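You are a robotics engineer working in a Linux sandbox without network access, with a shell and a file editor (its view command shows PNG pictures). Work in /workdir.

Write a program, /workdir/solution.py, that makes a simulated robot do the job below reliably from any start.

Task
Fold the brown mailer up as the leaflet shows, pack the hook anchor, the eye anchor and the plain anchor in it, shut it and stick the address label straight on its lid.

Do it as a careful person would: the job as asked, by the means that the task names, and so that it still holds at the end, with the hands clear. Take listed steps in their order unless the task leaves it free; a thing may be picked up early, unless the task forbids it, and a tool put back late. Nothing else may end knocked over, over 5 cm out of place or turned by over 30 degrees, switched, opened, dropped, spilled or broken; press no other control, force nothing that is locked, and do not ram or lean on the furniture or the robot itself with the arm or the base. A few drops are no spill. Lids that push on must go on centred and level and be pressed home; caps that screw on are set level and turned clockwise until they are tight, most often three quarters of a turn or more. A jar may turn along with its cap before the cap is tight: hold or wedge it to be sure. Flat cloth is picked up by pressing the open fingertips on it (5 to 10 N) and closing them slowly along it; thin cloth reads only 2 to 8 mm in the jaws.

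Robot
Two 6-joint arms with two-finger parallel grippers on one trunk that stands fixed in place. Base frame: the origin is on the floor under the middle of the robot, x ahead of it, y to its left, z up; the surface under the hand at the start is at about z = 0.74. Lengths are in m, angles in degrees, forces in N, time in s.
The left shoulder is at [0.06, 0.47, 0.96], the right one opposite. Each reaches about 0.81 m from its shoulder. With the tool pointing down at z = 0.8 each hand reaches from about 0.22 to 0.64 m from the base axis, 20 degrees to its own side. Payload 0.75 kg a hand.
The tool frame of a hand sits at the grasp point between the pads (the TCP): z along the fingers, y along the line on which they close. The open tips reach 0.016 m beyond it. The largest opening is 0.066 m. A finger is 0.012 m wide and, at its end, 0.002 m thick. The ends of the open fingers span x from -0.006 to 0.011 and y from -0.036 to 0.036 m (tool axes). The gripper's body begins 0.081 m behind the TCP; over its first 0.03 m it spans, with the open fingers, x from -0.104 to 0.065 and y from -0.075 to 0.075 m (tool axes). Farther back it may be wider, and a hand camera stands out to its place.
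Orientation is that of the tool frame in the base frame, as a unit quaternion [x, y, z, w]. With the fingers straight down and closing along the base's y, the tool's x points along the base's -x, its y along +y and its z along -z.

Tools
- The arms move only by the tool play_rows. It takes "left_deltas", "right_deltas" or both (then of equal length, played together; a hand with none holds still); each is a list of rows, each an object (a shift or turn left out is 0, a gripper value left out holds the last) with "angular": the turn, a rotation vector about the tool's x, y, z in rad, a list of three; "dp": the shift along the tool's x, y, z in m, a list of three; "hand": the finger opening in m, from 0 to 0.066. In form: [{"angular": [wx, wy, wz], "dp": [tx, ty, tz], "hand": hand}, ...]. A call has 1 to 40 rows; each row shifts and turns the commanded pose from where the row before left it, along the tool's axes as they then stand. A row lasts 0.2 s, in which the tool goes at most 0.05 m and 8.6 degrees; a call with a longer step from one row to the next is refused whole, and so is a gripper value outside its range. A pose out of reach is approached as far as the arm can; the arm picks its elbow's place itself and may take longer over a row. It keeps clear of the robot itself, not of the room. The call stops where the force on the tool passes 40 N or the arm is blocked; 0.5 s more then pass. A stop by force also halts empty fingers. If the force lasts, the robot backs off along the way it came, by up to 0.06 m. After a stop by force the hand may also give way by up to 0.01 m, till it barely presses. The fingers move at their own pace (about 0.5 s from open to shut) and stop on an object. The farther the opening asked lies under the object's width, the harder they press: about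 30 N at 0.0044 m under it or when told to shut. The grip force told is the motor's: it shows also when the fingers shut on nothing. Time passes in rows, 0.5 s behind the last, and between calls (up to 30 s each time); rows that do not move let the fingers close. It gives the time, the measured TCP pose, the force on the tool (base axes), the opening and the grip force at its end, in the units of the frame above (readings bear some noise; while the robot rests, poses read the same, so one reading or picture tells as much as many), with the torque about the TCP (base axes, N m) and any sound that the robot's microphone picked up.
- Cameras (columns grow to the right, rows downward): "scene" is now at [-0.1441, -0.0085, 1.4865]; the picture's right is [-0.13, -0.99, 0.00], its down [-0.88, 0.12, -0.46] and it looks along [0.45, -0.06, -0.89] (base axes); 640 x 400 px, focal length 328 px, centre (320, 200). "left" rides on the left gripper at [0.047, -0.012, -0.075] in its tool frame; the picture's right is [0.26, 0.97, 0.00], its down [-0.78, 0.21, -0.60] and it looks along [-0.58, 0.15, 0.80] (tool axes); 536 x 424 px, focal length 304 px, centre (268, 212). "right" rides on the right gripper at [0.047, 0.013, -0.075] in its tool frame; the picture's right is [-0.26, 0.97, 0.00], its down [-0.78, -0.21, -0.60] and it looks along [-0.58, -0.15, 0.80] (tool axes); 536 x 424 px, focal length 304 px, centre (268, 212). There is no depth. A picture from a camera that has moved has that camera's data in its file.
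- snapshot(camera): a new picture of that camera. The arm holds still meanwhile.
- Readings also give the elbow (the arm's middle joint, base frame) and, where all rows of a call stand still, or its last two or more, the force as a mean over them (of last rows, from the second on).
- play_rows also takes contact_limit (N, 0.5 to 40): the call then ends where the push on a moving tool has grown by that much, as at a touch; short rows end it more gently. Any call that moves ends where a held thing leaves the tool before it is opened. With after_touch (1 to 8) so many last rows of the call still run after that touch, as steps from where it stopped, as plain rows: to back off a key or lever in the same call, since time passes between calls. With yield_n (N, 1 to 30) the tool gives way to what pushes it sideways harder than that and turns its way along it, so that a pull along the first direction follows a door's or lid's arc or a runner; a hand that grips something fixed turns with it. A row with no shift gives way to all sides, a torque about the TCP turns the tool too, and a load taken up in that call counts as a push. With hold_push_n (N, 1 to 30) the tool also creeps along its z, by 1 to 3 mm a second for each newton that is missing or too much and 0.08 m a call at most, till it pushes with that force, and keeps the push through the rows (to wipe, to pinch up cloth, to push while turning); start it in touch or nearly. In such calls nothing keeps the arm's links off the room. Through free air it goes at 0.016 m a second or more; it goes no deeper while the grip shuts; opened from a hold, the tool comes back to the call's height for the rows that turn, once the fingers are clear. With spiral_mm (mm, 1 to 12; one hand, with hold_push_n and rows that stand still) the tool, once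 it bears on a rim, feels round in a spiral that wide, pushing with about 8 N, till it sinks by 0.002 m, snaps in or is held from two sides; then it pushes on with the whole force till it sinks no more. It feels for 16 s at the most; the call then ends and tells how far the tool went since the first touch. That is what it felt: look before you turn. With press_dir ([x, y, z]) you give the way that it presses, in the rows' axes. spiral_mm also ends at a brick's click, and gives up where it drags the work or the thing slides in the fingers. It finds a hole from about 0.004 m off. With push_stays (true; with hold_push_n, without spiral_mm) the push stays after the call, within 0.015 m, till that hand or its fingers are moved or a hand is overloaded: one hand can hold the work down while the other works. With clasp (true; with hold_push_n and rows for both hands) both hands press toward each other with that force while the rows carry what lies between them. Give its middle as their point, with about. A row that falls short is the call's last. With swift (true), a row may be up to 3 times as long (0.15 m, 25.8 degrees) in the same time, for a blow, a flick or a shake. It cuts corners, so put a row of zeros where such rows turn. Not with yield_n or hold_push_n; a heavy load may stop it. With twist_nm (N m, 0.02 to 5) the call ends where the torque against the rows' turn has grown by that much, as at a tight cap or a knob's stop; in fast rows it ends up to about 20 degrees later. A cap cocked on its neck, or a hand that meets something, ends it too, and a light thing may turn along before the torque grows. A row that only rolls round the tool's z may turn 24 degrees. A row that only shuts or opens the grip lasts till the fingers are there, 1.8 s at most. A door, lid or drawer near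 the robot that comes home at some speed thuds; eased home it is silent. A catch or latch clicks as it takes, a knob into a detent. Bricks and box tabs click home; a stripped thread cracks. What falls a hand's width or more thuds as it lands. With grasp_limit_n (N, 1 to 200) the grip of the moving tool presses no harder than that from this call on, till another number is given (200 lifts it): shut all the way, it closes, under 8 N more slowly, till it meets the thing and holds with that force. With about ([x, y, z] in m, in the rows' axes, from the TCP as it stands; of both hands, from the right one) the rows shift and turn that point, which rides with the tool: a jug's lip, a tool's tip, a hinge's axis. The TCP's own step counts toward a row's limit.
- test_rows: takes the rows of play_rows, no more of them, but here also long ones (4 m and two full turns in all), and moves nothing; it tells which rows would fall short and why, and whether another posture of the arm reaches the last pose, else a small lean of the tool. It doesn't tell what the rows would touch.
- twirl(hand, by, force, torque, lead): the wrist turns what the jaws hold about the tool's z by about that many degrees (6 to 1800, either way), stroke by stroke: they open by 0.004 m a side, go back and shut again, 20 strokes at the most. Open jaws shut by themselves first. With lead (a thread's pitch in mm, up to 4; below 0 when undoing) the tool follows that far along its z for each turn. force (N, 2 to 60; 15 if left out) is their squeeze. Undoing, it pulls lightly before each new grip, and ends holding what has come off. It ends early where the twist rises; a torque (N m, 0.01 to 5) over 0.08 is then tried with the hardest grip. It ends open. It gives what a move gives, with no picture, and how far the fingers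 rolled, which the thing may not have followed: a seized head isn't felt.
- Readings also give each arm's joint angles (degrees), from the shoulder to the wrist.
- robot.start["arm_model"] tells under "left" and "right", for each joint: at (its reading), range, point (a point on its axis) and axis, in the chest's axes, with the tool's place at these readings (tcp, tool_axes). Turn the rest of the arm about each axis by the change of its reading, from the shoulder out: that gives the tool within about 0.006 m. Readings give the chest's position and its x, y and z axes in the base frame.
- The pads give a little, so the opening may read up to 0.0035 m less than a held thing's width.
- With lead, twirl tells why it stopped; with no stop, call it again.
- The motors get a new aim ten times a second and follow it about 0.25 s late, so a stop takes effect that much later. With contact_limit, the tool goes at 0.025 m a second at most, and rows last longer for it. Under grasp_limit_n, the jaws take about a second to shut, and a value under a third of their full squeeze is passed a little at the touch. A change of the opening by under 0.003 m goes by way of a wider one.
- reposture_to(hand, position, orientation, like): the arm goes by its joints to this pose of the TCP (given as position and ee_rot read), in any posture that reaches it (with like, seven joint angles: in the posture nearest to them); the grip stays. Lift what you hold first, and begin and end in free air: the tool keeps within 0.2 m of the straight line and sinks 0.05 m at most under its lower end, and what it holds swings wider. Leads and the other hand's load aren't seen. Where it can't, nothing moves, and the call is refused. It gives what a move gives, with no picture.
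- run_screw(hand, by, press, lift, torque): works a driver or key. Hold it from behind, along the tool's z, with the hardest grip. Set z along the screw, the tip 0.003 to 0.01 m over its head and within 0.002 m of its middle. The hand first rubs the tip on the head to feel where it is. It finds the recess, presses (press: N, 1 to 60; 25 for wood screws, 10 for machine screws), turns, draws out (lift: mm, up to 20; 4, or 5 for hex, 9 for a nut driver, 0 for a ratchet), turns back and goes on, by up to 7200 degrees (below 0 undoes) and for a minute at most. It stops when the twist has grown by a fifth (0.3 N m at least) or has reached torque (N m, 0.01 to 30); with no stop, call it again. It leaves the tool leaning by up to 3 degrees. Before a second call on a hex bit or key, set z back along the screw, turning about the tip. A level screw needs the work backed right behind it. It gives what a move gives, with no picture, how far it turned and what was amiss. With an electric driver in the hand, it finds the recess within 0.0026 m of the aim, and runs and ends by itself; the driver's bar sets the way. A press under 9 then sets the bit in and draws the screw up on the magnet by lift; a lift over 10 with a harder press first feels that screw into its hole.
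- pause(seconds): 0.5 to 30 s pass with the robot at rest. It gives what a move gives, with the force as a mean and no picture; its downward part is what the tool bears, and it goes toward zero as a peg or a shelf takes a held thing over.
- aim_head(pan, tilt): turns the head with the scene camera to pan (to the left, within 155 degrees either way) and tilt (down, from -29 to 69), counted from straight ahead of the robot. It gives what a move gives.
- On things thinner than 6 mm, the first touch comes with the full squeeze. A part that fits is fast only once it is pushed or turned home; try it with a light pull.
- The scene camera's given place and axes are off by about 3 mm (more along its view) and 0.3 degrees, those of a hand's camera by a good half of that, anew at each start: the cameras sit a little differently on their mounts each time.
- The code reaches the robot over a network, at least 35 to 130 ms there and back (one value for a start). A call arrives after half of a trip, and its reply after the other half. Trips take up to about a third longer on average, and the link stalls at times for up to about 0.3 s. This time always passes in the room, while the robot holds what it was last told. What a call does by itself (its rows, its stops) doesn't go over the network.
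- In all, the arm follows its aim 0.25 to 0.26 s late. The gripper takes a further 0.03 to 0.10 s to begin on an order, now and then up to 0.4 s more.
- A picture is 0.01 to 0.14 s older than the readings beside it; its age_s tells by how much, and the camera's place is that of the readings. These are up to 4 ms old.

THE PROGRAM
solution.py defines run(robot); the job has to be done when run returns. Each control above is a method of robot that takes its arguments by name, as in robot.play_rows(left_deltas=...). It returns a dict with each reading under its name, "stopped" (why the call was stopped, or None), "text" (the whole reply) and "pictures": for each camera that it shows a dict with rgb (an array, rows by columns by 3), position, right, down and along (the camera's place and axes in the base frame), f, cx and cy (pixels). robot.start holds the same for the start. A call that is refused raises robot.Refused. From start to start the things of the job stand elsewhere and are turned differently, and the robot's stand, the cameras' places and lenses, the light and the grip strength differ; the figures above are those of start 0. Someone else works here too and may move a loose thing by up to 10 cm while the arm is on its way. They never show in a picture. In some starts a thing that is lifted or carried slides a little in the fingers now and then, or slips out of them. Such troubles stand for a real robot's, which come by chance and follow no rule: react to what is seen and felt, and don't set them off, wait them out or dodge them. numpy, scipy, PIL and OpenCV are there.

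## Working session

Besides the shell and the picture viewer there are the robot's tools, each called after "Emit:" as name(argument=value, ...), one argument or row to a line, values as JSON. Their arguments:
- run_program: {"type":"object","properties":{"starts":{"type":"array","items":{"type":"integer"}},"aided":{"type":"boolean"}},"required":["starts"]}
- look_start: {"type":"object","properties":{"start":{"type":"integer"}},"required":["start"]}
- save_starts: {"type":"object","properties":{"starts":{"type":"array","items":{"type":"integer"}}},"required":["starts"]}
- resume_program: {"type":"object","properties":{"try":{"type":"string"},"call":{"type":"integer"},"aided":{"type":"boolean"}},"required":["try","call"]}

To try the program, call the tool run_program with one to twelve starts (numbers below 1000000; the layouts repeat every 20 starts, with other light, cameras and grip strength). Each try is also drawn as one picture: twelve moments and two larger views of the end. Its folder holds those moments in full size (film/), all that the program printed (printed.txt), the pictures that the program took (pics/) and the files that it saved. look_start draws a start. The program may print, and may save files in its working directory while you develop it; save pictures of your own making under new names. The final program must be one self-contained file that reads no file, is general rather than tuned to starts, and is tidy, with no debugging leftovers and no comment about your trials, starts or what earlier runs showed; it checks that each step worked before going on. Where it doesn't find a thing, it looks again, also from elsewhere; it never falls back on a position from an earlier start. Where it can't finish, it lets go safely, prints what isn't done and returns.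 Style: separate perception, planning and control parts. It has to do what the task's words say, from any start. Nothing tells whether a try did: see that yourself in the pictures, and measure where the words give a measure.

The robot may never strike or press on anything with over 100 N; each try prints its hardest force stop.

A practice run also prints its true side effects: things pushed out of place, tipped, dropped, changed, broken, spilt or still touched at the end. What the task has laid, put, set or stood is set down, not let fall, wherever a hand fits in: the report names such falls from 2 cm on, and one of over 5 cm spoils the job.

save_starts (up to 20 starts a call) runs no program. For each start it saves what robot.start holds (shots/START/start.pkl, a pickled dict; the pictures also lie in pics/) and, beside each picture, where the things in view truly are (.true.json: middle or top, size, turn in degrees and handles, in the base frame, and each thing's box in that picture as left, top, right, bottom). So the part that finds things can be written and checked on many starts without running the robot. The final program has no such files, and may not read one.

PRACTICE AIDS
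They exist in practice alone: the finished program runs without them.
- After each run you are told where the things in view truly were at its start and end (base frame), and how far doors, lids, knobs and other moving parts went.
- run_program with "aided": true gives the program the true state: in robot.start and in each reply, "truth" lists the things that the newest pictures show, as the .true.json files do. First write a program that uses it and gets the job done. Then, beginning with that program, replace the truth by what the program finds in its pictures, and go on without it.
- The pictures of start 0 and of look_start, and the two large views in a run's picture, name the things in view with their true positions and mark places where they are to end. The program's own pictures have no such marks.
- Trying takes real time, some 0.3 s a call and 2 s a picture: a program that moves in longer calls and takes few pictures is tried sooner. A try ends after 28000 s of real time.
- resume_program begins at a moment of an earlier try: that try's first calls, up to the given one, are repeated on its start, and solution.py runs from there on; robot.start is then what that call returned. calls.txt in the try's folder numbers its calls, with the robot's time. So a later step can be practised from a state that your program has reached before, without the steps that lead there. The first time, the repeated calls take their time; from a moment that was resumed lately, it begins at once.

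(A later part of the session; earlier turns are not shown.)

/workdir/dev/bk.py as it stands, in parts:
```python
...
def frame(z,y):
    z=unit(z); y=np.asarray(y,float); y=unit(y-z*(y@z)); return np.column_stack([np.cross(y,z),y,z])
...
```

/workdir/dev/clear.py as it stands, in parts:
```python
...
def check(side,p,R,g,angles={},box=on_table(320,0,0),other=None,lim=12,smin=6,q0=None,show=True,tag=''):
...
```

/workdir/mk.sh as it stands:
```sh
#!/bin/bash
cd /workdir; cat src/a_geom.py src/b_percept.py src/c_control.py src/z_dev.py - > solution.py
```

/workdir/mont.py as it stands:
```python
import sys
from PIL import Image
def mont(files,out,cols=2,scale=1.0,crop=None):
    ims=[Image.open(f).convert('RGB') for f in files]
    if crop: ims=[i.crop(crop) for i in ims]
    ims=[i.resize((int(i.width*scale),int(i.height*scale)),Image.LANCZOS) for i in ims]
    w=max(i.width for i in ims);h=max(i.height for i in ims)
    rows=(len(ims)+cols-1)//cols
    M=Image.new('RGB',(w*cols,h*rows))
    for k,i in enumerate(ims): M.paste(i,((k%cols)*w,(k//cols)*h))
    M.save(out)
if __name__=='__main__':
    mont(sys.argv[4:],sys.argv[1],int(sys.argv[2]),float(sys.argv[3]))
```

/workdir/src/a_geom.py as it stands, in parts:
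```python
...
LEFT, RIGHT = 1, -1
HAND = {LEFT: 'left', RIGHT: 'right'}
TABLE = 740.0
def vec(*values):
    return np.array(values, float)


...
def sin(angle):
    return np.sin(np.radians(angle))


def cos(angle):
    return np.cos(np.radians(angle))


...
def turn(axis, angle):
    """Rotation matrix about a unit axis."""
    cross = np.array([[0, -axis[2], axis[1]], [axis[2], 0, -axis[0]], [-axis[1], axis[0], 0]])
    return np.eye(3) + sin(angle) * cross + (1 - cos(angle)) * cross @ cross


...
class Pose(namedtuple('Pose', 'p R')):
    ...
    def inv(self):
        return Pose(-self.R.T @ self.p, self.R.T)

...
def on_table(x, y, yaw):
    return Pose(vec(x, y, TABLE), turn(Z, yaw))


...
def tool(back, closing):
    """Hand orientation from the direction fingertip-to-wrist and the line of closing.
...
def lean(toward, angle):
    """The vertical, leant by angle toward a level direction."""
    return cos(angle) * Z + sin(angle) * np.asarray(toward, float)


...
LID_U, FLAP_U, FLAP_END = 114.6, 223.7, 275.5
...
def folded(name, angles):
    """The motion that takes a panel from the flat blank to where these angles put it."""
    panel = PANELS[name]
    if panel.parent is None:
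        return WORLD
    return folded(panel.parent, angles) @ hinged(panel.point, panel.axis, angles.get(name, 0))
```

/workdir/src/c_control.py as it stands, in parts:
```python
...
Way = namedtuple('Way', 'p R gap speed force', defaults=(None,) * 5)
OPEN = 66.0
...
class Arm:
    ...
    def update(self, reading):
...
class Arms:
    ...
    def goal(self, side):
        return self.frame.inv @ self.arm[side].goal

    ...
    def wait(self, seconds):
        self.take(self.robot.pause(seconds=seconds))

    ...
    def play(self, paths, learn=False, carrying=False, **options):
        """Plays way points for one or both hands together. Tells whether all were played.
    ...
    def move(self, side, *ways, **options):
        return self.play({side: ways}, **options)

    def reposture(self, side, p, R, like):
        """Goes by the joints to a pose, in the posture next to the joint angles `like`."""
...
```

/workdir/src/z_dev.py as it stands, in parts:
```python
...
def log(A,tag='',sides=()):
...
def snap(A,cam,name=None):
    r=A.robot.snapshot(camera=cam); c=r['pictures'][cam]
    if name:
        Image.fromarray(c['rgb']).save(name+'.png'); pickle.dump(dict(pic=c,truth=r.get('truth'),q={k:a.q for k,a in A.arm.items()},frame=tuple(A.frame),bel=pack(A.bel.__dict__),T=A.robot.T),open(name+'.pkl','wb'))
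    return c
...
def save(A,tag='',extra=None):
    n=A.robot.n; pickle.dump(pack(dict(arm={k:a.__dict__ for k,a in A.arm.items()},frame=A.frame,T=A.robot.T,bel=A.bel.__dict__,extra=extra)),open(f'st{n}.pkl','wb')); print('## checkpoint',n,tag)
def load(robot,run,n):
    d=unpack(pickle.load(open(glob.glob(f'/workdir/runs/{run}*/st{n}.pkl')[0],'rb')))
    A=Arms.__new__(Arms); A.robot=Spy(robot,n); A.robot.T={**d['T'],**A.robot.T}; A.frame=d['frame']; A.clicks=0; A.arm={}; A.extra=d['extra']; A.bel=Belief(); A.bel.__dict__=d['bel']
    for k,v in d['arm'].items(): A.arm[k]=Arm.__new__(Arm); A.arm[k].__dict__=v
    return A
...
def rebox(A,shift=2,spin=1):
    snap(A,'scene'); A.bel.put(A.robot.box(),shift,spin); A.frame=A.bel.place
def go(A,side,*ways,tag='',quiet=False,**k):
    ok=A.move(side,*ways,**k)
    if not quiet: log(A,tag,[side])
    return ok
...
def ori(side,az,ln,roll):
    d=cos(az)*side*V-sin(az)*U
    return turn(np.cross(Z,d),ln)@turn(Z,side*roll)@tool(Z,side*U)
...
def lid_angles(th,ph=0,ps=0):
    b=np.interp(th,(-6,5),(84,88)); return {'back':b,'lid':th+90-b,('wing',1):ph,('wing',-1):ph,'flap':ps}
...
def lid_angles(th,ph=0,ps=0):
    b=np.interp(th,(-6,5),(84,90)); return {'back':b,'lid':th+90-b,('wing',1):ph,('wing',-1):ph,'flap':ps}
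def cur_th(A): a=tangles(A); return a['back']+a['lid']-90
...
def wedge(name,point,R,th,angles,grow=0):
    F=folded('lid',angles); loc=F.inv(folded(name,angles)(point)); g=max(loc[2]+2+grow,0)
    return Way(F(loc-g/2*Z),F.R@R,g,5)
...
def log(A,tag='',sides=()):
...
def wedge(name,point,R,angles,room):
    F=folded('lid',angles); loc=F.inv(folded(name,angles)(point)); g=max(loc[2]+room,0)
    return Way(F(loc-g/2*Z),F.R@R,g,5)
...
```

Emit:
resume_program(
  try="045_start18",
  call=192,
  aided=true,
)

```text
start 18: the program ran to its end; ended at 645 s after 91 calls; force stops 0; side effects: none; picture: runs/049_start18/film.png
truly, at the start (base frame, m): brown mailer middle [0.323, -0.007, 0.741], turned -89.0 degrees; hook anchor middle [0.396, -0.319, 0.755], turned -90.0 degrees; brown mailer inside top [0.327, -0.006, 0.743], turned -89.0 degrees; eye anchor middle [0.461, -0.319, 0.755], turned -90.0 degrees; plain anchor middle [0.527, -0.3, 0.756], turned -90.0 degrees; address label middle [0.493, 0.302, 0.815], turned -59.0 degrees; brown mailer left outer wall middle [0.321, 0.121, 0.741], turned to -0.0 degrees (shut 90.0, open 0.0); brown mailer left wall top middle [0.321, 0.153, 0.741], turned to 0.0 degrees (shut 90.0, open 0.0); brown mailer left back ear middle [0.406, 0.114, 0.741], turned to 0.0 degrees (shut 90.0, open 0.0); brown mailer left inner wall middle [0.321, 0.185, 0.741], turned to 0.0 degrees (shut 90.0, open 0.0); brown mailer left front ear middle [0.237, 0.112, 0.741], turned to -0.0 degrees (shut 90.0, open 0.0); brown mailer back wall middle [0.408, -0.006, 0.741], turned to -0.0 degrees (shut 90.0, open 0.0); brown mailer front wall middle [0.237, -0.007, 0.741], turned to 0.0 degrees (shut 90.0, open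 0.0); brown mailer left lid wing middle [0.492, 0.104, 0.741], turned to 0.0 degrees (shut 90.0, open 0.0); brown mailer lid middle [0.492, -0.005, 0.741], turned to -0.0 degrees (shut 90.0, open 0.0); brown mailer right inner wall middle [0.325, -0.198, 0.741], turned to 0.0 degrees (shut 90.0, open 0.0)
truly, at the end (base frame, m): brown mailer middle [0.391, -0.008, 0.741], turned -93.0 degrees; hook anchor middle [0.426, -0.023, 0.753], turned -95.0 degrees; eye anchor middle [0.372, -0.018, 0.754], turned -77.0 degrees; address label middle [0.493, 0.302, 0.815], turned -59.0 degrees; brown mailer right lid wing middle [0.382, -0.09, 0.812], turned to 102.4 degrees (shut 90.0, open 0.0); brown mailer right wall top middle [0.385, -0.103, 0.8], turned to 84.3 degrees (shut 90.0, open 0.0); brown mailer right front ear middle [0.352, -0.101, 0.771], turned to 89.5 degrees (shut 90.0, open 0.0); brown mailer right outer wall middle [0.385, -0.106, 0.771], turned to 89.5 degrees (shut 90.0, open 0.0); brown mailer right inner wall middle [0.385, -0.099, 0.772], turned to 95.0 degrees (shut 90.0, open 0.0); brown mailer tuck flap middle [0.344, -0.005, 0.834], turned to 101.9 degrees (shut 90.0, open 0.0); brown mailer lid middle [0.399, -0.009, 0.829], turned to 56.3 degrees (shut 90.0, open 0.0); brown mailer front wall middle [0.332, -0.005, 0.77], turned to 86.5 degrees (shut 90.0, open 0.0); brown mailer back wall middle [0.446, -0.011, 0.771], turned to 91.3 degrees (shut 90.0, open 0.0); brown mailer left lid wing middle [0.392, 0.074, 0.812], turned to 102.5 degrees (shut 90.0, open 0.0); brown mailer left wall top middle [0.396, 0.087, 0.8], turned to 83.7 degrees (shut 90.0, open 0.0); brown mailer left outer wall middle [0.396, 0.09, 0.771], turned to 89.5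 degrees (shut 90.0, open 0.0)
truly, parts that move: brown mailer left outer wall turns from 90 (shut) to 0 (open) degrees: -0 at the start, -0 to 90.4 on the way, 89.5 at the end; brown mailer left wall top turns from 90 (shut) to 0 (open) degrees: 0 at the start, 0 to 84.1 on the way, 83.7 at the end; brown mailer left back ear turns from 90 (shut) to 0 (open) degrees: 0 at the start, 0 to 90 on the way, 89.5 at the end; brown mailer left inner wall turns from 90 (shut) to 0 (open) degrees: 0 at the start, 0 to 105.8 on the way, 95.5 at the end; brown mailer left front ear turns from 90 (shut) to 0 (open) degrees: -0 at the start, -0 to 90 on the way, 89.5 at the end; brown mailer back wall turns from 90 (shut) to 0 (open) degrees: -0 at the start, -0 to 91.3 on the way, 91.3 at the end; brown mailer front wall turns from 90 (shut) to 0 (open) degrees: 0 at the start, 0 to 86.6 on the way, 86.5 at the end; brown mailer left lid wing turns from 90 (shut) to 0 (open) degrees: 0 at the start, -5.1 to 172 on the way, 102.5 at the end
2) F(-3,-3,5) w15.1 | B=84 Lid=4 T=159 lw=58 rw=57 box(1,-2,0 y0 t0)
249 squeeze r(63,-15,137) e(-1,0,1) F(-4,-5,5) w6.4 | B=84 Lid=6 T=172 lw=58 rw=57 box(1,-2,0 y0 t0)
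250  | B=84 Lid=6 T=172 lw=58 rw=57 box(1,-2,0 y0 t0)
251 free r(66,-28,199) e(2,-3,-0) F(-3,-2,-4) w50.4 | B=84 T=103 lw=58 rw=57 box(1,-2,0 y0 t0)
252  | B=84 T=103 lw=58 rw=57 box(1,-2,0 y0 t0)
## checkpoint 253 flap2
258 65 l(62,104,116) e(2,1,-0) F(-8,5,3) w41.1 r(63,-105,115) e(3,-1,-1) F(-5,-4,3) w40.6 | B~84 T=103 lw=62 rw=74 box(0,0,0 y0 t0)
259 95 l(60,88,116) e(2,1,-0) F(-10,7,4) w44.1 r(62,-90,116) e(4,-3,-1) F(-7,-7,4) w44.6 | B~84 T=103 lw=90 rw=102 box(0,0,0 y0 t0)
260 130 l(63,70,115) e(4,3,-1) F(-7,5,4) w34.6 r(59,-67,115) e(0,-0,-2) F(-7,-6,4) w34.3 | B~84 Lid=-3 T=103 lw=122 rw=131 box(2,0,0 y0 t0)
261 165 l(70,59,114) e(4,4,-1) F(-10,8,3) w14.7 r(69,-58,114) e(3,-4,-2) F(-7,-8,4) w12.8 | B=84 Lid=-3 T=103 lw=156 rw=165 box(2,0,0 y-1 t0)
262 squeeze l(70,59,114) e(4,4,-2) F(-6,6,3) w5.9 r(67,-56,113) e(1,-1,-3) F(-8,-6,3) w7.2 | B=84 Lid=-2 T=103 lw=172 rw=172 box(-1,-0,0 y-1 t0)
263  | B=84 Lid=-2 T=103 lw=172 rw=172 box(-1,-0,1 y-1 t0)
265 free | B~84 T=103 lw=103 rw=103 box(0,0,0 y-1 t0)
266  | B~84 T=103 lw=103 rw=103 box(0,0,0 y0 t0)
## checkpoint 266 wings2
269 (-7.599999999999994, 5) r(75,-11,165) e(2,-2,1) F(1,-2,5) w30.0 | B=84 T=111 lw=103 rw=103 box(0,0,0 y0 t0)
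270 (10, 7) r(40,-10,159) e(6,-3,-3) F(13,11,-1) w30.2 | B=86 Lid=8 T=111 lw=103 rw=103 box(-2,-0,0 y-1 t0)
271 (25, 8) r(17,-9,155) e(8,-2,2) F(10,10,1) w30.2 | B=91 Lid=13 T=108 lw=103 rw=103 box(-3,-0,0 y-1 t0)
272 (40, 8) r(-6,-8,142) e(8,-1,4) F(9,9,0) w30.2 | B=91 Lid=29 T=103 lw=103 rw=103 box(-3,-0,0 y-1 t0)
273 (52, 8) r(-23,-6,125) e(6,1,3) F(8,8,-0) w30.2 | B=91 Lid=43 T=103 lw=103 rw=103 box(-3,-0,0 y-1 t0)
274 (64, 8) r(-34,-3,107) e(5,4,4) F(3,1,6) w30.2 | B=91 Lid=56 T=102 lw=103 rw=103 box(-3,-0,0 y-1 t0)
275 (72, 8) r(-41,-3,93) e(2,4,5) F(2,1,6) w30.2 | B~91 Lid=65 T=102 lw=103 rw=103 box(-3,-0,0 y-1 t0)
276 (79, 8) r(-42,-3,80) e(3,4,4) F(2,2,6) w30.2 | B~91 Lid=73 T=102 lw=103 rw=103 box(-3,-0,0 y-1 t0)
278 over r(-33,3,98) e(2,3,3) F(-7,-8,2) w0.0 | B=91 Lid=70 T=102 lw=102 rw=102 box(12,0,0 y-2 t0)
279 press r(-34,-2,58) e(1,-2,-2) F(-1,0,9) w0.0 | B~91 Lid=92 T=102 lw=102 rw=102 box(13,0,0 y-2 t0)
281 free r(-20,-129,151) e(0,1,1) F(6,8,-2) w0.0 | B=91 Lid=56 T=102 lw=102 rw=102 box(13,-1,0 y-1 t0)
283  | B=91 Lid=56 T=102 lw=102 rw=102 box(13,-1,0 y-1 t0)
## checkpoint 283 shut
```

```bash
cd /workdir; grep -n 'hook \[\|eye \[\|plain \[' runs/049_start18/printed.txt;  sed -n '/packed/,/squeeze/p' runs/049_start18/printed.txt | cut -c1-200; python3 - <<'E'
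from PIL import Image
ims=[Image.open(f'/workdir/runs/049_start18/{n}.png').crop((240,90,400,210)).resize((640,480),Image.LANCZOS) for n in ('wings2','shut')]
o=Image.new('RGB',(1280,480)); [o.paste(i,(640*k,0)) for k,i in enumerate(ims)]; o.save('/workdir/v/b.png')
E
```

```text
7:hook [ 32.  -13.   12.4] -82.0 13
14:eye [-18.   -9.   13.4] -90.0 6
21:plain [ 1.  28.  11.4] -92.0 64
## checkpoint 224 packed
226 look l 0.35 129 tipshift [0. 0. 0.] box-true [0.  0.  0.6] 0.0
227 look r 0.42 89 tipshift [0. 0. 0.] box-true [0.  0.  0.6] 0.0
230 rolled l(41,100,132) e(-5,-2,-1) F(6,-9,4) w2.0 r(45,-102,130) e(-2,-0,-4) F(2,3,2) w1.8 | B~84 Lid=2 lw=59 rw=57 box(-4,2,0 y-1 t0)
232 free | B~84 lw=58 rw=57 box(-4,2,0 y-1 t0)
## checkpoint 233 wings1
236 pinch r(73,-40,189) e(0,-0,-3) F(-5,-1,5) w1.8 | B=84 Lid=2 lw=58 rw=57 box(0,-2,1 y0 t0)
237 60 r(52,-39,182) e(0,1,-0) F(0,-1,12) w1.8 | B=84 Lid=5 T=55 lw=58 rw=57 box(2,-2,1 y-1 t0)
238 108 r(52,-39,163) e(5,1,1) F(-4,-5,13) w1.8 | B=84 Lid=3 T=107 lw=58 rw=57 box(2,-2,1 y-1 t0)
240 free r(20,-57,209) e(1,2,2) F(5,8,-4) w30.2 | B=84 T=61 lw=58 rw=57 box(1,-2,0 y0 t0)
241  | B=84 T=61 lw=58 rw=57 box(1,-2,0 y0 t0)
## checkpoint 241 flap1
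243 65 r(67,-16,184) e(1,-1,-1) F(15,15,1) w46.2 | B=84 Lid=2 T=71 lw=58 rw=57 box(1,-2,0 y0 t0)
244 95 r(64,-15,171) e(2,-0,2) F(13,11,4) w51.6 | B=84 Lid=3 T=92 lw=58 rw=57 box(1,-2,0 y0 t0)
245 130 r(62,-15,155) e(2,0,6) F(2,1,7) w37.7 | B=84 Lid=2 T=121 lw=58 rw=57 box(1,-2,0 y0 t0)
  !! 246 stopped in row 4 (right hand): the held thing left the tool; the commanded pose is now the measured one []
  !! 247 stopped in row 2 (right hand): the held thing left the tool; the commanded pose is now the measured one []
248 165 r(64,-15,138) e(-0,0,2) F(-3,-3,5) w15.1 | B=84 Lid=4 T=159 lw=58 rw=57 box(1,-2,0 y0 t0)
249 squeeze r(63,-15,137) e(-1,0,1) F(-4,-5,5) w6.4 | B=84 Lid=6 T=172 lw=58 rw=57 box(1,-2,0 y0 t0)
```

View /workdir/v/b.png

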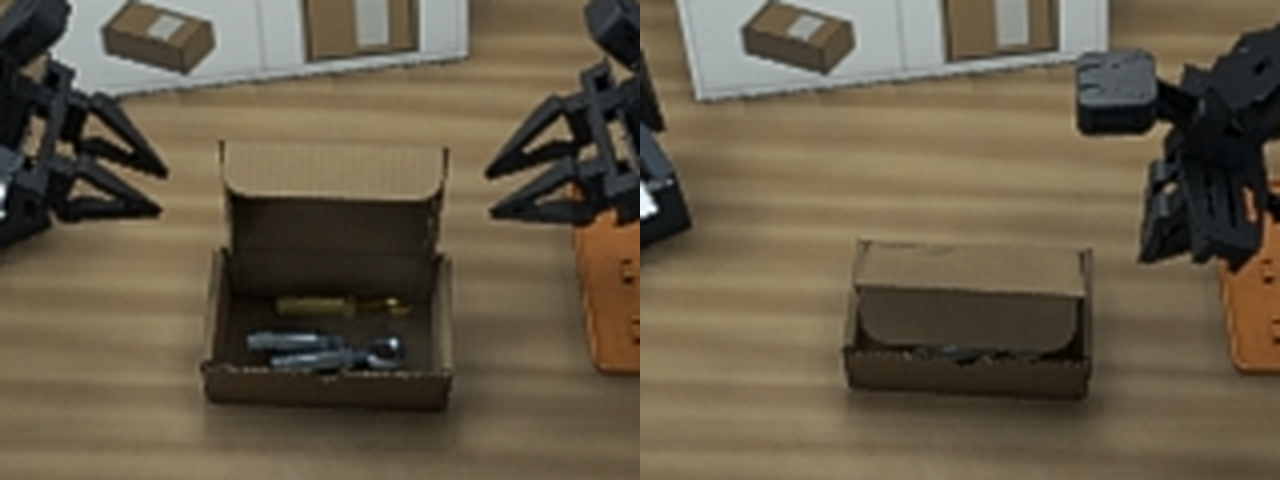

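```bash
cd /workdir; cat >> src/z_dev.py <<'E'
def wings2(A,hold=2):
    th=cur_th(A)
    W=lambda s,ph,d=34:wedge(('wing',s),vec(LID_U+56,s*(87+d),-1),tool(cos(62)*U+sin(62)*s*V,-s*Z),lid_angles(th,ph),np.interp(ph,(110,150),(13,2)))
    w={s:W(s,55,35) for s in HAND}
    A.play({s:[Way(vec(40,s*180,200),ori(s,0,40,0)),Way(w[s].p-45*w[s].R[:,2],w[s].R,OPEN)] for s in HAND},learn=True)
    for s in HAND: snap(A,HAND[s],f'w2{HAND[s]}')
    A.play({s:[Way(w[s].p-15*w[s].R[:,2],w[s].R,w[s].gap,10)] for s in HAND},learn=True)
    A.play({s:[W(s,a) for a in (55,65,80,95,110,130,150,165)]+[Way(gap=4),Way(),Way()] for s in HAND}); log(A,'squeeze',HAND); A.wait(hold)
    A.play({s:[W(s,a) for a in (150,130,110,90)]+[Way(W(s,90).p-40*w[s].R[:,2],speed=15)] for s in HAND}); snap(A,'scene','wings2'); log(A,'free')
def shut(A):
    side=RIGHT; th0=cur_th(A); v=-10
    def Rt(t): return turn(V,-t)@tool(lean(-V,18),-U)
    def W(th,ps,t,g,up=0):
        R=Rt(t); p=folded('flap',lid_angles(th,0,ps))(vec(FLAP_U+30,v,0)); return Way(p-R[:,1]*(g/2+1)-up*R[:,2],R,g,5)
    A.move(side,Way(vec(50,-150,220),Rt(0),48),W(th0,60,-4,48,20)._replace(speed=25),learn=True)
    for aa in (((th0,60,-4,48),(5,72,-4,48)),((15,86,-4,46),(25,99,-4,42)),((35,106,0,36),),((50,108,10,37),),((60,108,18,38),),((66,107,22,38),),((71,104,24,39),)):
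        go(A,side,*[W(*a) for a in aa],tag=str(aa[-1][:2]))
    def T(th,t,g):
        R=Rt(t); return Way(folded('lid',lid_angles(th))(vec(FLAP_U-32,v,0))+R[:,1]*(g/2+1),R,g,4)
    go(A,side,T(72,5,45),T(76,0,60),tag='off')
    go(A,side,T(82,0,60),T(90,0,60),Way(force=-10*Z),Way(),tag='press'); A.wait(10)
    go(A,side,Way(force=0*Z),Way(A.goal(side).p+15*Z,speed=4),Way(A.goal(side).p+50*Z),Way(vec(-20,-150,150)),tag='free')
E
./mk.sh <<'E'
def run(robot):
    A=load(robot,'049',241); rebox(A)
    A.move(RIGHT,Way(vec(20,-130,230),ori(RIGHT,0,30,0)))
    wings2(A); rebox(A); log(A); save(A,'wings2')
    A.move(LEFT,Way(vec(20,220,200),ori(LEFT,0,30,0)))
    shut(A); A.wait(5); snap(A,'scene','shut'); log(A); A.wait(30); snap(A,'scene'); log(A); print(A.robot.T['brown mailer lid']); save(A,'shut')
E
python3 dev/dry.py | grep -v 'tab \['
```

```text
{'name': 'brown mailer lid', 'centre': [0.445, -0.009, 0.854], 'moves': 'turns', 'axis': [-0.03, -1.0, 0.0], 'pivot': [0.441, -0.009, 0.799], 'now': 1.5, 'shut_open': [90.0, 0.0]}
time 86
```

Emit:
resume_program(
  try="049_start18",
  call=241,
  aided=true,
)

```text
start 18: the program ran to its end; ended at 648 s after 28 calls; force stops 0; side effects: none; picture: runs/050_start18/film.png
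truly, at the start (base frame, m): brown mailer middle [0.323, -0.007, 0.741], turned -89.0 degrees; hook anchor middle [0.396, -0.319, 0.755], turned -90.0 degrees; brown mailer inside top [0.327, -0.006, 0.743], turned -89.0 degrees; eye anchor middle [0.461, -0.319, 0.755], turned -90.0 degrees; plain anchor middle [0.527, -0.3, 0.756], turned -90.0 degrees; address label middle [0.493, 0.302, 0.815], turned -59.0 degrees; brown mailer left outer wall middle [0.321, 0.121, 0.741], turned to -0.0 degrees (shut 90.0, open 0.0); brown mailer left wall top middle [0.321, 0.153, 0.741], turned to 0.0 degrees (shut 90.0, open 0.0); brown mailer left back ear middle [0.406, 0.114, 0.741], turned to 0.0 degrees (shut 90.0, open 0.0); brown mailer left inner wall middle [0.321, 0.185, 0.741], turned to 0.0 degrees (shut 90.0, open 0.0); brown mailer left front ear middle [0.237, 0.112, 0.741], turned to -0.0 degrees (shut 90.0, open 0.0); brown mailer back wall middle [0.408, -0.006, 0.741], turned to -0.0 degrees (shut 90.0, open 0.0); brown mailer front wall middle [0.237, -0.007, 0.741], turned to 0.0 degrees (shut 90.0, open 0.0); brown mailer left lid wing middle [0.492, 0.104, 0.741], turned to 0.0 degrees (shut 90.0, open 0.0); brown mailer lid middle [0.492, -0.005, 0.741], turned to -0.0 degrees (shut 90.0, open 0.0); brown mailer right inner wall middle [0.325, -0.198, 0.741], turned to 0.0 degrees (shut 90.0, open 0.0)
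truly, at the end (base frame, m): brown mailer middle [0.382, -0.008, 0.741], turned -92.0 degrees; hook anchor middle [0.42, -0.02, 0.753], turned -95.0 degrees; eye anchor middle [0.361, -0.015, 0.754], turned -77.0 degrees; address label middle [0.493, 0.302, 0.815], turned -59.0 degrees; brown mailer right wall top middle [0.379, -0.103, 0.8], turned to 84.5 degrees (shut 90.0, open 0.0); brown mailer right outer wall middle [0.379, -0.106, 0.771], turned to 89.5 degrees (shut 90.0, open 0.0); brown mailer right front ear middle [0.345, -0.102, 0.771], turned to 89.5 degrees (shut 90.0, open 0.0); brown mailer right lid wing middle [0.379, -0.092, 0.776], turned to 98.6 degrees (shut 90.0, open 0.0); brown mailer right inner wall middle [0.379, -0.099, 0.772], turned to 94.8 degrees (shut 90.0, open 0.0); brown mailer lid middle [0.382, -0.008, 0.797], turned to 91.1 degrees (shut 90.0, open 0.0); brown mailer tuck flap middle [0.328, -0.006, 0.769], turned to 88.4 degrees (shut 90.0, open 0.0); brown mailer front wall middle [0.323, -0.006, 0.77], turned to 86.5 degrees (shut 90.0, open 0.0); brown mailer left wall top middle [0.384, 0.087, 0.8], turned to 83.9 degrees (shut 90.0, open 0.0); brown mailer back wall middle [0.437, -0.01, 0.771], turned to 91.3 degrees (shut 90.0, open 0.0); brown mailer left outer wall middle [0.385, 0.091, 0.771], turned to 89.5 degrees (shut 90.0, open 0.0); brown mailer left inner wall middle [0.384, 0.084, 0.772], turned to 95.3 degrees (shut 90.0, open 0.0)
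truly, parts that move: brown mailer left outer wall turns from 90 (shut) to 0 (open) degrees: -0 at the start, -0 to 89.5 on the way, 89.5 at the end; brown mailer left wall top turns from 90 (shut) to 0 (open) degrees: 0 at the start, 0 to 84.1 on the way, 83.9 at the end; brown mailer left back ear turns from 90 (shut) to 0 (open) degrees: 0 at the start, 0 to 0 on the way, 0 at the end; brown mailer left inner wall turns from 90 (shut) to 0 (open) degrees: 0 at the start, 0 to 95.3 on the way, 95.3 at the end; brown mailer left front ear turns from 90 (shut) to 0 (open) degrees: -0 at the start, -0 to 89.5 on the way, 89.5 at the end; brown mailer back wall turns from 90 (shut) to 0 (open) degrees: -0 at the start, -0 to 91.3 on the way, 91.3 at the end; brown mailer front wall turns from 90 (shut) to 0 (open) degrees: 0 at the start, 0 to 86.6 on the way, 86.5 at the end; brown mailer left lid wing turns from 90 (shut) to 0 (open) degrees: 0 at the start, 0 to 172 on the way, 98.6 at the end
248 squeeze l(69,62,115) e(6,7,-1) F(-12,11,6) w5.2 r(68,-61,115) e(5,-6,-1) F(-8,-11,5) w6.5 | B=84 T=60 lw=172 rw=172 box(-1,-1,1 y0 t0)
251 free | B~84 T=60 lw=99 rw=99 box(-1,-1,0 y0 t0)
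252  | B~84 T=60 lw=99 rw=99 box(0,0,0 y0 t0)
## checkpoint 252 wings2
255 (5, 72) r(50,-12,174) e(7,-2,-1) F(13,13,3) w48.7 | B=86 Lid=11 T=75 lw=99 rw=99 box(1,0,0 y0 t0)
256 (25, 99) r(10,-6,146) e(3,4,4) F(10,9,3) w42.3 | B=91 Lid=21 T=100 lw=99 rw=99 box(1,0,0 y0 t0)
257 (35, 106) r(-2,-4,134) e(5,6,7) F(7,7,4) w35.9 | B=91 Lid=30 T=107 lw=99 rw=99 box(1,0,0 y0 t0)
258 (50, 108) r(-19,-2,112) e(2,8,6) F(3,5,2) w34.9 | B=91 Lid=48 T=112 lw=99 rw=99 box(0,0,0 y0 t0)
259 (60, 108) r(-27,-1,96) e(0,9,5) F(3,8,1) w38.2 | B=91 Lid=59 T=105 lw=99 rw=99 box(2,0,0 y-1 t0)
260 (66, 107) r(-30,-0,86) e(-0,10,4) F(-2,-0,7) w38.2 | B=91 Lid=66 T=103 lw=99 rw=99 box(3,0,0 y-1 t0)
261 (71, 104) r(-30,1,78) e(2,11,4) F(0,3,5) w39.1 | B=91 Lid=72 T=100 lw=99 rw=99 box(5,1,0 y-1 t0)
262 off r(-40,-4,84) e(9,6,4) F(-5,-7,4) w59.8 | B~91 Lid=72 T=100 lw=99 rw=99 box(5,0,0 y-1 t0)
263 press r(-47,-8,60) e(5,2,-2) F(-1,-1,5) w59.7 | B~91 Lid=91 T=88 lw=99 rw=99 box(5,0,0 y-1 t0)
265 free r(-15,-149,151) e(5,1,1) F(7,7,-1) w59.4 | B=91 Lid=91 T=88 lw~99 rw=99 box(5,0,0 y-1 t0)
267  | B=91 Lid=91 T=88 lw=99 rw=99 box(5,0,0 y-1 t0)
269  | B=91 Lid=91 T=88 lw=99 rw=99 box(5,0,0 y-1 t0)
{'name': 'brown mailer lid', 'centre': [0.382, -0.008, 0.797], 'moves': 'turns', 'axis': [-0.03, -1.0, 0.0], 'pivot': [0.437, -0.009, 0.799], 'now': 91.1, 'shut_open': [90.0, 0.0]}
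## checkpoint 269 shut
```

```bash
cd /workdir; cat > dev/lab.py <<'E'
exec(open('/workdir/dev/clear.py').read())
import json,glob
B=on_table(0,0,0)
for i in range(20):
    T={t['name']:t for f in glob.glob(f'/workdir/shots/{i}/pics/*scene*.true.json') for t in (lambda d:d if isinstance(d,list) else d['things'])(json.load(open(f)))}
    if 'address label' not in T: print(i,'no label'); continue
    t=T['address label']; d=vec(cos(t['yaw']+90),sin(t['yaw']+90),0); c=1000*vec(*t['centre'])-TABLE*Z
    print(i,c,t['yaw'],end=' ')
    for dip in (30,):
      for sg in (1,-1):
        R=tool(-cos(dip)*d+sin(dip)*Z,sg*Z)
        for back in (28,75):
            o,q=check(1,c-back*d,R,30,{},B,show=False,q0=vec(40,0,130,0,-30,sg*90))
            print(None if q is None else np.round(q).astype(int),round(o['plate']),end=' ')
    print()
print('place')
S={'front':87,'back':91,'lid':91,'flap':88,('wing',1):98,('wing',-1):98}
for s in (1,-1): S.update({('ear',1,s):90,('ear',-1,s):90,('outer',s):90,('top',s):85,('inner',s):95})
for dip in (30,35,45):
  for sg in (1,-1):
    check(1,vec(-27,-20,63),tool(-cos(dip)*U+sin(dip)*Z,sg*Z),0,S,on_table(385,-10,0),q0=vec(70,30,110,90,-70,sg*90),lim=30,tag=dip)
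E
python3 dev/lab.py
```

```text
0 [513. 257.  75.] -82.0 [  46   31  121 -107   47   59] 94 [  53   28  127 -103   51   62] 54 [  45   30  123 -109   47 -120] 93 [  52   28  129 -105   51 -117] 54 
1 [419. 263.  75.] -95.0 [  53   22  144 -125   52   77] 36 [  63   21  150 -117   55   80] 19 [  52   22  145 -126   52 -102] 36 [  61   21  151 -119   56  -99] 19 
2 [463. 268.  75.] -92.0 [  47   25  137 -125   48   73] 54 [  54   23  144 -120   52   76] 36 [  45   24  138 -127   48 -106] 54 [  53   22  145 -122   52 -103] 36 
3 [383. 292.  75.] -90.0 [  59   21  150 -116   56   80] 25 [  71   20  154 -105   58   83] -15 [  58   21  151 -117   56  -99] 25 [  71   20  155 -106   58  -96] -15 
4 [406. 279.  75.] -88.0 [  57   22  144 -113   54   75] 31 [  68   21  148 -104   57   78] 7 [  56   22  145 -114   54 -104] 31 [  67   21  149 -105   57 -101] 7 
5 [382. 304.  75.] -102.0 [  48   20  158 -143   58   89] 22 [  61   20  165 -133   63   94] -19 [  46   19  159 -145   59  -91] 23 [  58   20  166 -136   64  -85] -17 
6 [434. 255.  75.] -65.0 [ 60  32 118 -78  62  56] 44 [ 67  32 119 -72  65  57] 30 [  60   31  120  -79   61 -123] 43 [  67   31  120  -73   65 -122] 23 
7 [490. 299.  75.] -118.0 [ 17  23 142 -13 -45 -86] 84 [ 15  21 151 -15 -52 -88] 52 [  15   23  142  -15  -45 -265] 86 [  13   21  151  -17  -52 -267] 54 
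8 [437. 296.  75.] -114.0 [ 27  20 152   3 -52 270] 45 [ 27  19 161   3 -61 -90] 25 [ 25  20 152   1 -52  90] 46 [  25   19  161    1  -61 -270] 31 
9 [469. 300.  75.] -86.0 [  44   24  138 -122   49   72] 54 [  52   23  144 -116   53   75] 36 [  43   24  139 -123   49 -107] 54 [  51   22  145 -117   53 -103] 36 
10 [428. 286.  75.] -109.0 [ 36  20 152  18 -53 267] 41 [ 41  19 160  22 -60 270] 20 [ 34  20 152  16 -53  88] 42 [  38   19  161   19  -60 -270] 25 
11 [494. 303.  75.] -85.0 [  41   26  133 -122   47   70] 75 [  48   24  140 -117   51   73] 48 [  40   26  135 -124   47 -109] 74 [  47   23  141 -119   51 -106] 48 
12 [512. 290.  75.] -96.0 [ 34  26 134  37 -43 256] 92 [ 39  23 143  40 -48 259] 54 [ 33  25 135  35 -43  77] 93 [ 38  23 143  38 -48  80] 54 
13 [460. 323.  75.] -117.0 [ 14  21 149 -14 -51 -87] 54 [ 11  20 158 -17 -58 -89] 33 [  12   21  149  -16  -50 -267] 55 [   8   20  158  -19  -58 -269] 40 
14 [436. 296.  75.] -123.0 [ 17  21 151 -17 -52 -87] 48 [ 13  19 160 -21 -60 -90] 25 [  15   21  151  -20  -52 -267] 49 [  10   19  160  -23  -59 -270] 35 
15 [394. 270.  75.] -88.0 [  61   23  143 -109   54   75] 26 [  71   22  147 -100   57   77] -5 [  60   22  145 -111   55 -104] 26 [  71   21  148 -101   57 -102] -5 
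16 [395. 322.  75.] -98.0 [  45   20  157 -142   58   88] 25 [  57   20  164 -133   63   93] -6 [  43   20  158 -144   58  -91] 26 [  55   20  165 -135   63  -86] -5 
17 [414. 286.  75.] -103.0 [ 44  20 152  34 -54 265] 35 [  53   19  159 -140   59   89] 14 [ 42  20 153  32 -54  86] 35 [  51   19  160 -142   60  -90] 16 
18 [493. 302.  75.] -59.0 [ 48  34 114 -81  59  52] 94 [ 56  33 115 -76  63  54] 54 [  48   33  116  -82   59 -127] 92 [  55   32  117  -76   63 -125] 54 
19 [430. 260.  75.] -91.0 [  54   24  140 -118   51   73] 42 [  63   22  145 -111   55   76] 25 [  53   23  141 -119   51 -106] 42 [  62   22  146 -112   55 -103] 25 
place
30 [-27. -20.  63.] q [ 78  53  74 109 -63 209] front:finger=3 lid:finger=4 flap:finger=6 plate=19
30 [-27. -20.  63.] q [ 77  52  76 108 -63  31] front:finger=3 lid:finger=4 flap:finger=6 plate=19
35 [-27. -20.  63.] q [ 76  52  73 114 -61 204] front:finger=6 lid:finger=4 flap:finger=9 plate=26
35 [-27. -20.  63.] q [ 76  51  76 114 -60  26] front:finger=6 lid:finger=4 flap:finger=9 plate=26
45 [-27. -20.  63.] q [ 74  49  71 127 -58 193] front:finger=11 lid:finger=5 flap:finger=13
45 [-27. -20.  63.] q [ 74  48  74 126 -57  14] front:finger=11 lid:finger=5 flap:finger=13
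```

```bash
cd /workdir; cat >> src/z_dev.py <<'E'
def lab(A,tag=''):
    t=A.robot.T['address label']; f=A.robot.T['label feeder']
    print('   label',tag,'address label' in A.robot.seen,A.frame.inv(1000*vec(*t['centre'])),1000*vec(*t['size']),t['yaw'],t['tilt'],t['foot_top_z'],'feeder',f['centre'][:2],f['yaw'])
E
./mk.sh <<'E'
def run(robot):
    A=load(robot,'050',269); rebox(A); snap(A,'scene')
    t=A.robot.T['address label']; c=A.frame.inv(1000*vec(*t['centre'])); d=A.frame.R.T@vec(cos(t['yaw']+90),sin(t['yaw']+90),0)
    dip=33; R=tool(-cos(dip)*d+sin(dip)*Z,-Z); side=LEFT
    A.reposture(side,c-70*d+50*Z,R,vec(48,33,116,98,-59,53))
    A.move(side,Way(c-60*d+10*Z,R,OPEN),learn=True); snap(A,'left','p0'); A.move(RIGHT,Way(vec(60,60,130),tool(lean(-V,55),-U),OPEN))
    go(A,side,Way(c-45*d,R,30,8),learn=True); snap(A,'left','p1')
    go(A,side,Way(c-28*d,speed=5),learn=True); snap(A,'left','p2')
    go(A,side,Way(gap=0),Way(),Way(),tag='pinch'); snap(A,'left','p3'); snap(A,'right','r3'); lab(A)
    for k,(b,z) in enumerate(((30,12),(36,28),(46,48),(60,70))):
        go(A,side,Way(c-b*d+z*Z,speed=5),carrying=True); snap(A,'left',f'q{k}'); snap(A,'right',f'rq{k}'); lab(A)
    save(A,'peeled')
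E
python3 dev/dry.py | grep -v 'tab \['
```

```text
   label  False [110.6 312.   74.4] [55. 80.  0.] -59.0 0 [0.815, 0.816] feeder [0.53, 0.324] -59.0
   label  False [110.6 312.   74.4] [55. 80.  0.] -59.0 0 [0.815, 0.816] feeder [0.53, 0.324] -59.0
   label  False [110.6 312.   74.4] [55. 80.  0.] -59.0 0 [0.815, 0.816] feeder [0.53, 0.324] -59.0
   label  False [110.6 312.   74.4] [55. 80.  0.] -59.0 0 [0.815, 0.816] feeder [0.53, 0.324] -59.0
   label  False [110.6 312.   74.4] [55. 80.  0.] -59.0 0 [0.815, 0.816] feeder [0.53, 0.324] -59.0
feeder -21 run:1245 send:676 rows:670 [ 60. 280.  84.] 
feeder -20 run:1246 send:676 rows:670 [ 64. 283.  81.] 
feeder -16 run:1247 send:676 rows:670 [ 76. 290.  74.] 
feeder -15 run:1248 send:676 rows:670 [ 87. 297.  74.] 
feeder -11 run:1250 send:676 rows:670 [ 86. 297.  78.] 
time 18
```

Emit:
resume_program(
  try="050_start18",
  call=269,
  aided=true,
)

```text
start 18: the program ran to its end; ended at 670 s after 25 calls; force stops 0; side effects: parcel label is still touched; picture: runs/051_start18/film.png
truly, at the start (base frame, m): brown mailer middle [0.323, -0.007, 0.741], turned -89.0 degrees; hook anchor middle [0.396, -0.319, 0.755], turned -90.0 degrees; brown mailer inside top [0.327, -0.006, 0.743], turned -89.0 degrees; eye anchor middle [0.461, -0.319, 0.755], turned -90.0 degrees; plain anchor middle [0.527, -0.3, 0.756], turned -90.0 degrees; address label middle [0.493, 0.302, 0.815], turned -59.0 degrees; brown mailer left outer wall middle [0.321, 0.121, 0.741], turned to -0.0 degrees (shut 90.0, open 0.0); brown mailer left wall top middle [0.321, 0.153, 0.741], turned to 0.0 degrees (shut 90.0, open 0.0); brown mailer left back ear middle [0.406, 0.114, 0.741], turned to 0.0 degrees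 (shut 90.0, open 0.0); brown mailer left inner wall middle [0.321, 0.185, 0.741], turned to 0.0 degrees (shut 90.0, open 0.0); brown mailer left front ear middle [0.237, 0.112, 0.741], turned to -0.0 degrees (shut 90.0, open 0.0); brown mailer back wall middle [0.408, -0.006, 0.741], turned to -0.0 degrees (shut 90.0, open 0.0); brown mailer front wall middle [0.237, -0.007, 0.741], turned to 0.0 degrees (shut 90.0, open 0.0); brown mailer left lid wing middle [0.492, 0.104, 0.741], turned to 0.0 degrees (shut 90.0, open 0.0); brown mailer lid middle [0.492, -0.005, 0.741], turned to -0.0 degrees (shut 90.0, open 0.0); brown mailer right inner wall middle [0.325, -0.198, 0.741], turned to 0.0 degrees (shut 90.0, open 0.0)
truly, at the end (base frame, m): address label middle [0.456, 0.287, 0.866], turned -59.0 degrees; brown mailer left wall top middle [0.384, 0.087, 0.8], turned to 83.9 degrees (shut 90.0, open 0.0); brown mailer lid middle [0.382, -0.008, 0.797], turned to 91.1 degrees (shut 90.0, open 0.0); brown mailer left inner wall middle [0.384, 0.084, 0.772], turned to 95.3 degrees (shut 90.0, open 0.0); label feeder middle [0.53, 0.324, 0.777], turned -59.0 degrees; brown mailer front wall middle [0.323, -0.006, 0.77], turned to 86.5 degrees (shut 90.0, open 0.0); brown mailer right wall top middle [0.379, -0.103, 0.8], turned to 84.5 degrees (shut 90.0, open 0.0); teal t-shirt middle [0.577, 0.519, 0.777]; sample mailer leaflet middle [0.806, 0.071, 0.873], turned -81.0 degrees; orange sample tray middle [0.459, -0.317, 0.748], turned -90.0 degrees
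truly, parts that move: brown mailer left outer wall turns from 90 (shut) to 0 (open) degrees: -0 at the start, -0 to 89.5 on the way, 89.5 at the end; brown mailer left wall top turns from 90 (shut) to 0 (open) degrees: 0 at the start, 0 to 84.1 on the way, 83.9 at the end; brown mailer left back ear turns from 90 (shut) to 0 (open) degrees: 0 at the start, 0 to 89.5 on the way, 89.5 at the end; brown mailer left inner wall turns from 90 (shut) to 0 (open) degrees: 0 at the start, 0 to 95.3 on the way, 95.3 at the end; brown mailer left front ear turns from 90 (shut) to 0 (open) degrees: -0 at the start, -0 to -0 on the way, -0 at the end; brown mailer back wall turns from 90 (shut) to 0 (open) degrees: -0 at the start, -0 to 91.3 on the way, 91.3 at the end; brown mailer front wall turns from 90 (shut) to 0 (open) degrees: 0 at the start, 0 to 86.6 on the way, 86.5 at the end; brown mailer left lid wing turns from 90 (shut) to 0 (open) degrees: 0 at the start, 0 to 172 on the way, 98.6 at the end
276  l(63,289,74) e(1,0,-0) F(-4,4,4) w29.8 | B=91 Lid=91 T=88 lw=99 rw~99 box(0,0,0 y0 t0)
278  l(77,297,74) e(1,-2,-0) F(-6,5,4) w29.8 | B=91 Lid=91 T=88 lw=99 rw~99 box(0,0,0 y0 t0)
280 pinch l(80,298,81) e(3,-0,7) F(4,-6,2) w0.1 | B=91 Lid=91 T=88 lw=99 rw~99 box(0,0,0 y0 t0)
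   label  True [101.1 314.7  81.4] [55. 80.  0.] -59.0 0 [0.815, 0.83] feeder [0.53, 0.324] -59.0
283  l(72,299,84) e(-3,2,-3) F(5,-6,-8) w0.1 | B~91 Lid=91 T~88 lw~99 rw~99
   label  True [ 94.  316.5  83.4] [55. 80.  0.] -59.0 5 [0.815, 0.833] feeder [0.53, 0.324] -59.0
286  l(67,297,100) e(-3,2,-2) F(7,-5,-6) w0.1 | B~91 Lid=91 T~88 lw~99 rw~99
   label  True [ 87.1 313.2  91.4] [55. 80.  0.] -59.0 23 [0.815, 0.849] feeder [0.53, 0.324] -59.0
289  l(59,291,119) e(-2,2,-3) F(7,-5,-6) w0.1 | B~91 Lid=91 T~88 lw~99 rw~99
   label  True [ 75.4 304.8 102.4] [55. 80.  0.] -59.0 38 [0.819, 0.867] feeder [0.53, 0.324] -59.0
292  l(48,283,142) e(-2,2,-2) F(5,-3,-6) w0.1 | B~91 Lid=91 T~88 lw~99 rw~99
   label  True [ 63.7 297.4 125.4] [55. 80.  0.] -59.0 38 [0.842, 0.89] feeder [0.53, 0.324] -59.0
## checkpoint 294 peeled
```

```bash
cd /workdir/runs/051_start18; python3 ../../mont.py ../../v/b.png 3 0.9 p0.png p2.png p3.png q3.png r3.png rq3.png
```

```text
(no output)
```

View /workdir/v/b.png

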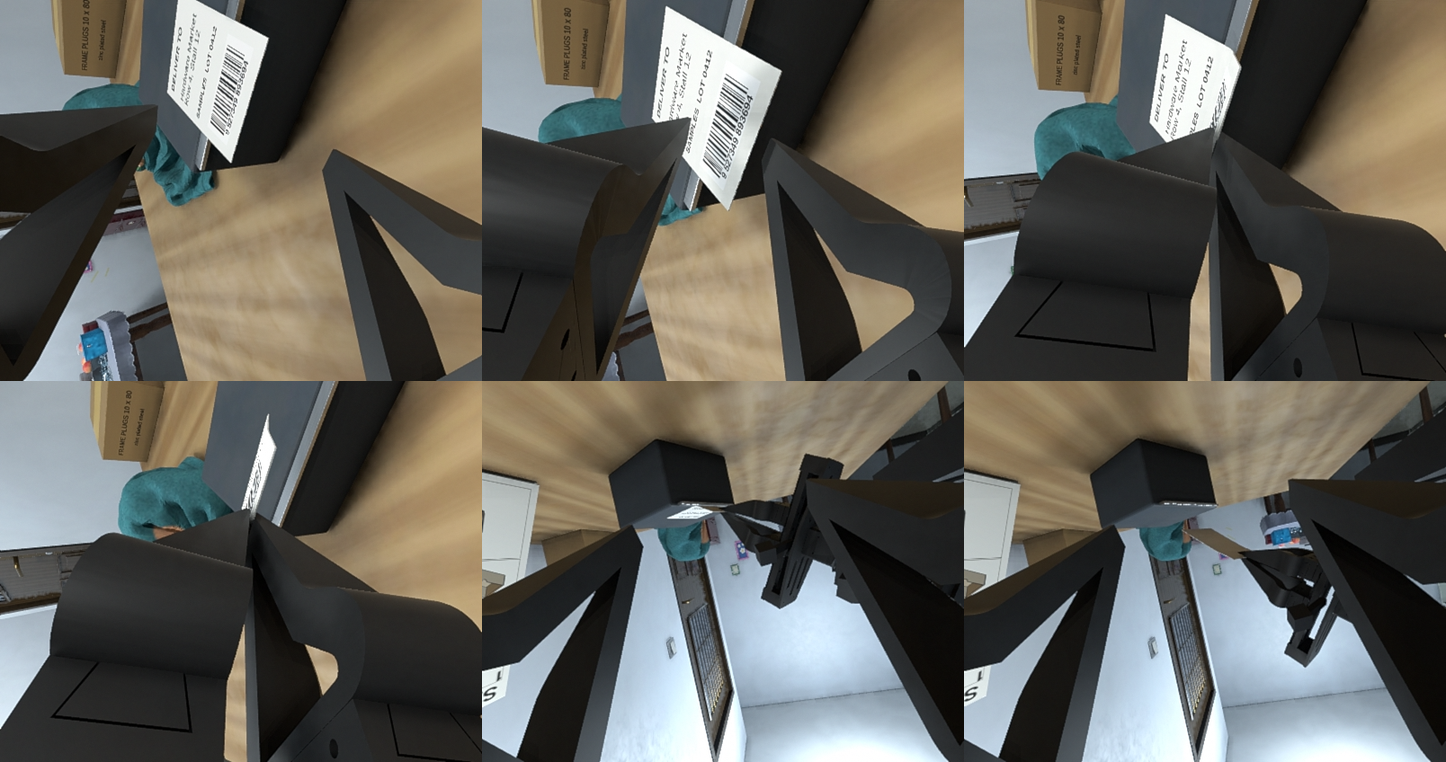

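```bash
cd /workdir; ./mk.sh <<'E'
def run(robot):
    A=load(robot,'051',294); side=LEFT; v=-20; top=59.5
    dip=32; R=tool(-cos(dip)*U+sin(dip)*Z,-Z); Rr=tool(lean(-V,25)+0.15*U,-V)
    A.move(RIGHT,Way(vec(40,-170,150),ori(RIGHT,0,30,-40),OPEN),Way(vec(35,-75,110),Rr))
    go(A,side,Way(vec(-11,150,140),R),Way(vec(-11,v-3,125)),learn=True,carrying=True); snap(A,'right','s0'); snap(A,'left','t0'); lab(A)
    go(A,side,Way(vec(-11,v-3,110),speed=6),learn=True,carrying=True); snap(A,'right','s1'); lab(A)
    for k,(u,z) in enumerate(((-11,99),(-17,88),(-21,77),(-23,67))):
        go(A,side,Way(vec(u,v-3,z),speed=3),carrying=True); snap(A,'right',f's{k+2}'); lab(A)
    A.move(RIGHT,Way(vec(25,v,75),Rr,0,15),learn=True)
    go(A,RIGHT,Way(vec(25,v,top),speed=4),Way(force=-8*Z),Way(),tag='dab')
    go(A,RIGHT,Way(force=0*Z),Way(vec(15,v,68),speed=6),Way(vec(2,v,66)),Way(vec(2,v,top),speed=4),Way(force=-10*Z),Way(),tag='dab'); snap(A,'left','t1'); lab(A); save(A,'held')
    p=A.goal(side).p
    go(A,side,Way(p+4*R[:,1]*-1,gap=8),Way(),tag='open'); snap(A,'left','t2'); lab(A)
    for k,b in enumerate((8,18,35)):
        go(A,side,Way(p-4*R[:,1]-b*U,speed=3)); snap(A,'left',f't{k+3}'); lab(A)
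    go(A,side,Way(vec(-80,60,120)))
    go(A,RIGHT,Way(force=0*Z),Way(vec(10,v,80),speed=8),Way(vec(35,-75,110),gap=OPEN)); snap(A,'right','s9'); lab(A); save(A,'laid')
E
python3 dev/dry.py | grep -v 'tab \[\|label'
```

```text
other 1 run:1248 send:676 rows:670 [ 25. -20.  75.] 
other -7 run:1249 send:676 rows:670 [ 25. -20.  63.] 
other -18 run:1250 send:676 rows:670 [  2. -20.  60.] 
other -16 run:1252 send:676 rows:670 [-21. -23.  70.] 
other -18 run:1254 send:676 rows:670 [-26. -23.  70.] 
plate 1 run:1254 send:676 rows:670 [-56. -23.  70.] 
plate -1 run:1255 send:676 rows:670 [-64.   5.  87.] 
time 30
```

```bash
cd /workdir; sed -i 's/Rr=tool(lean(-V,25)+0.15\*U,-V)/Rr=ori(RIGHT,-15,38,0)/; s/A.move(RIGHT,Way(vec(40,-170,150),ori(RIGHT,0,30,-40),OPEN),Way(vec(35,-75,110),Rr))/A.move(RIGHT,Way(vec(30,-85,110),Rr,OPEN))/; s/Way(p-4\*R\[:,1\]-b\*U,speed=3)/Way(p-4*R[:,1]-b*U+0.3*max(b-15,0)*Z,speed=3)/; s/Way(vec(-80,60,120))/Way(vec(-50,60,130))/' solution.py; python3 dev/dry.py | grep -v 'tab \[\|label'
```

```text
other 5 run:1250 send:676 rows:670 [  2. -20.  66.] 
other 6 run:1252 send:676 rows:670 [-21. -23.  70.] 
other 8 run:1254 send:676 rows:670 [-24. -23.  70.] 
plate 1 run:1254 send:676 rows:670 [-56. -23.  76.] 
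plate 6 run:1255 send:676 rows:670 [-54.   5.  94.] 
time 28
```

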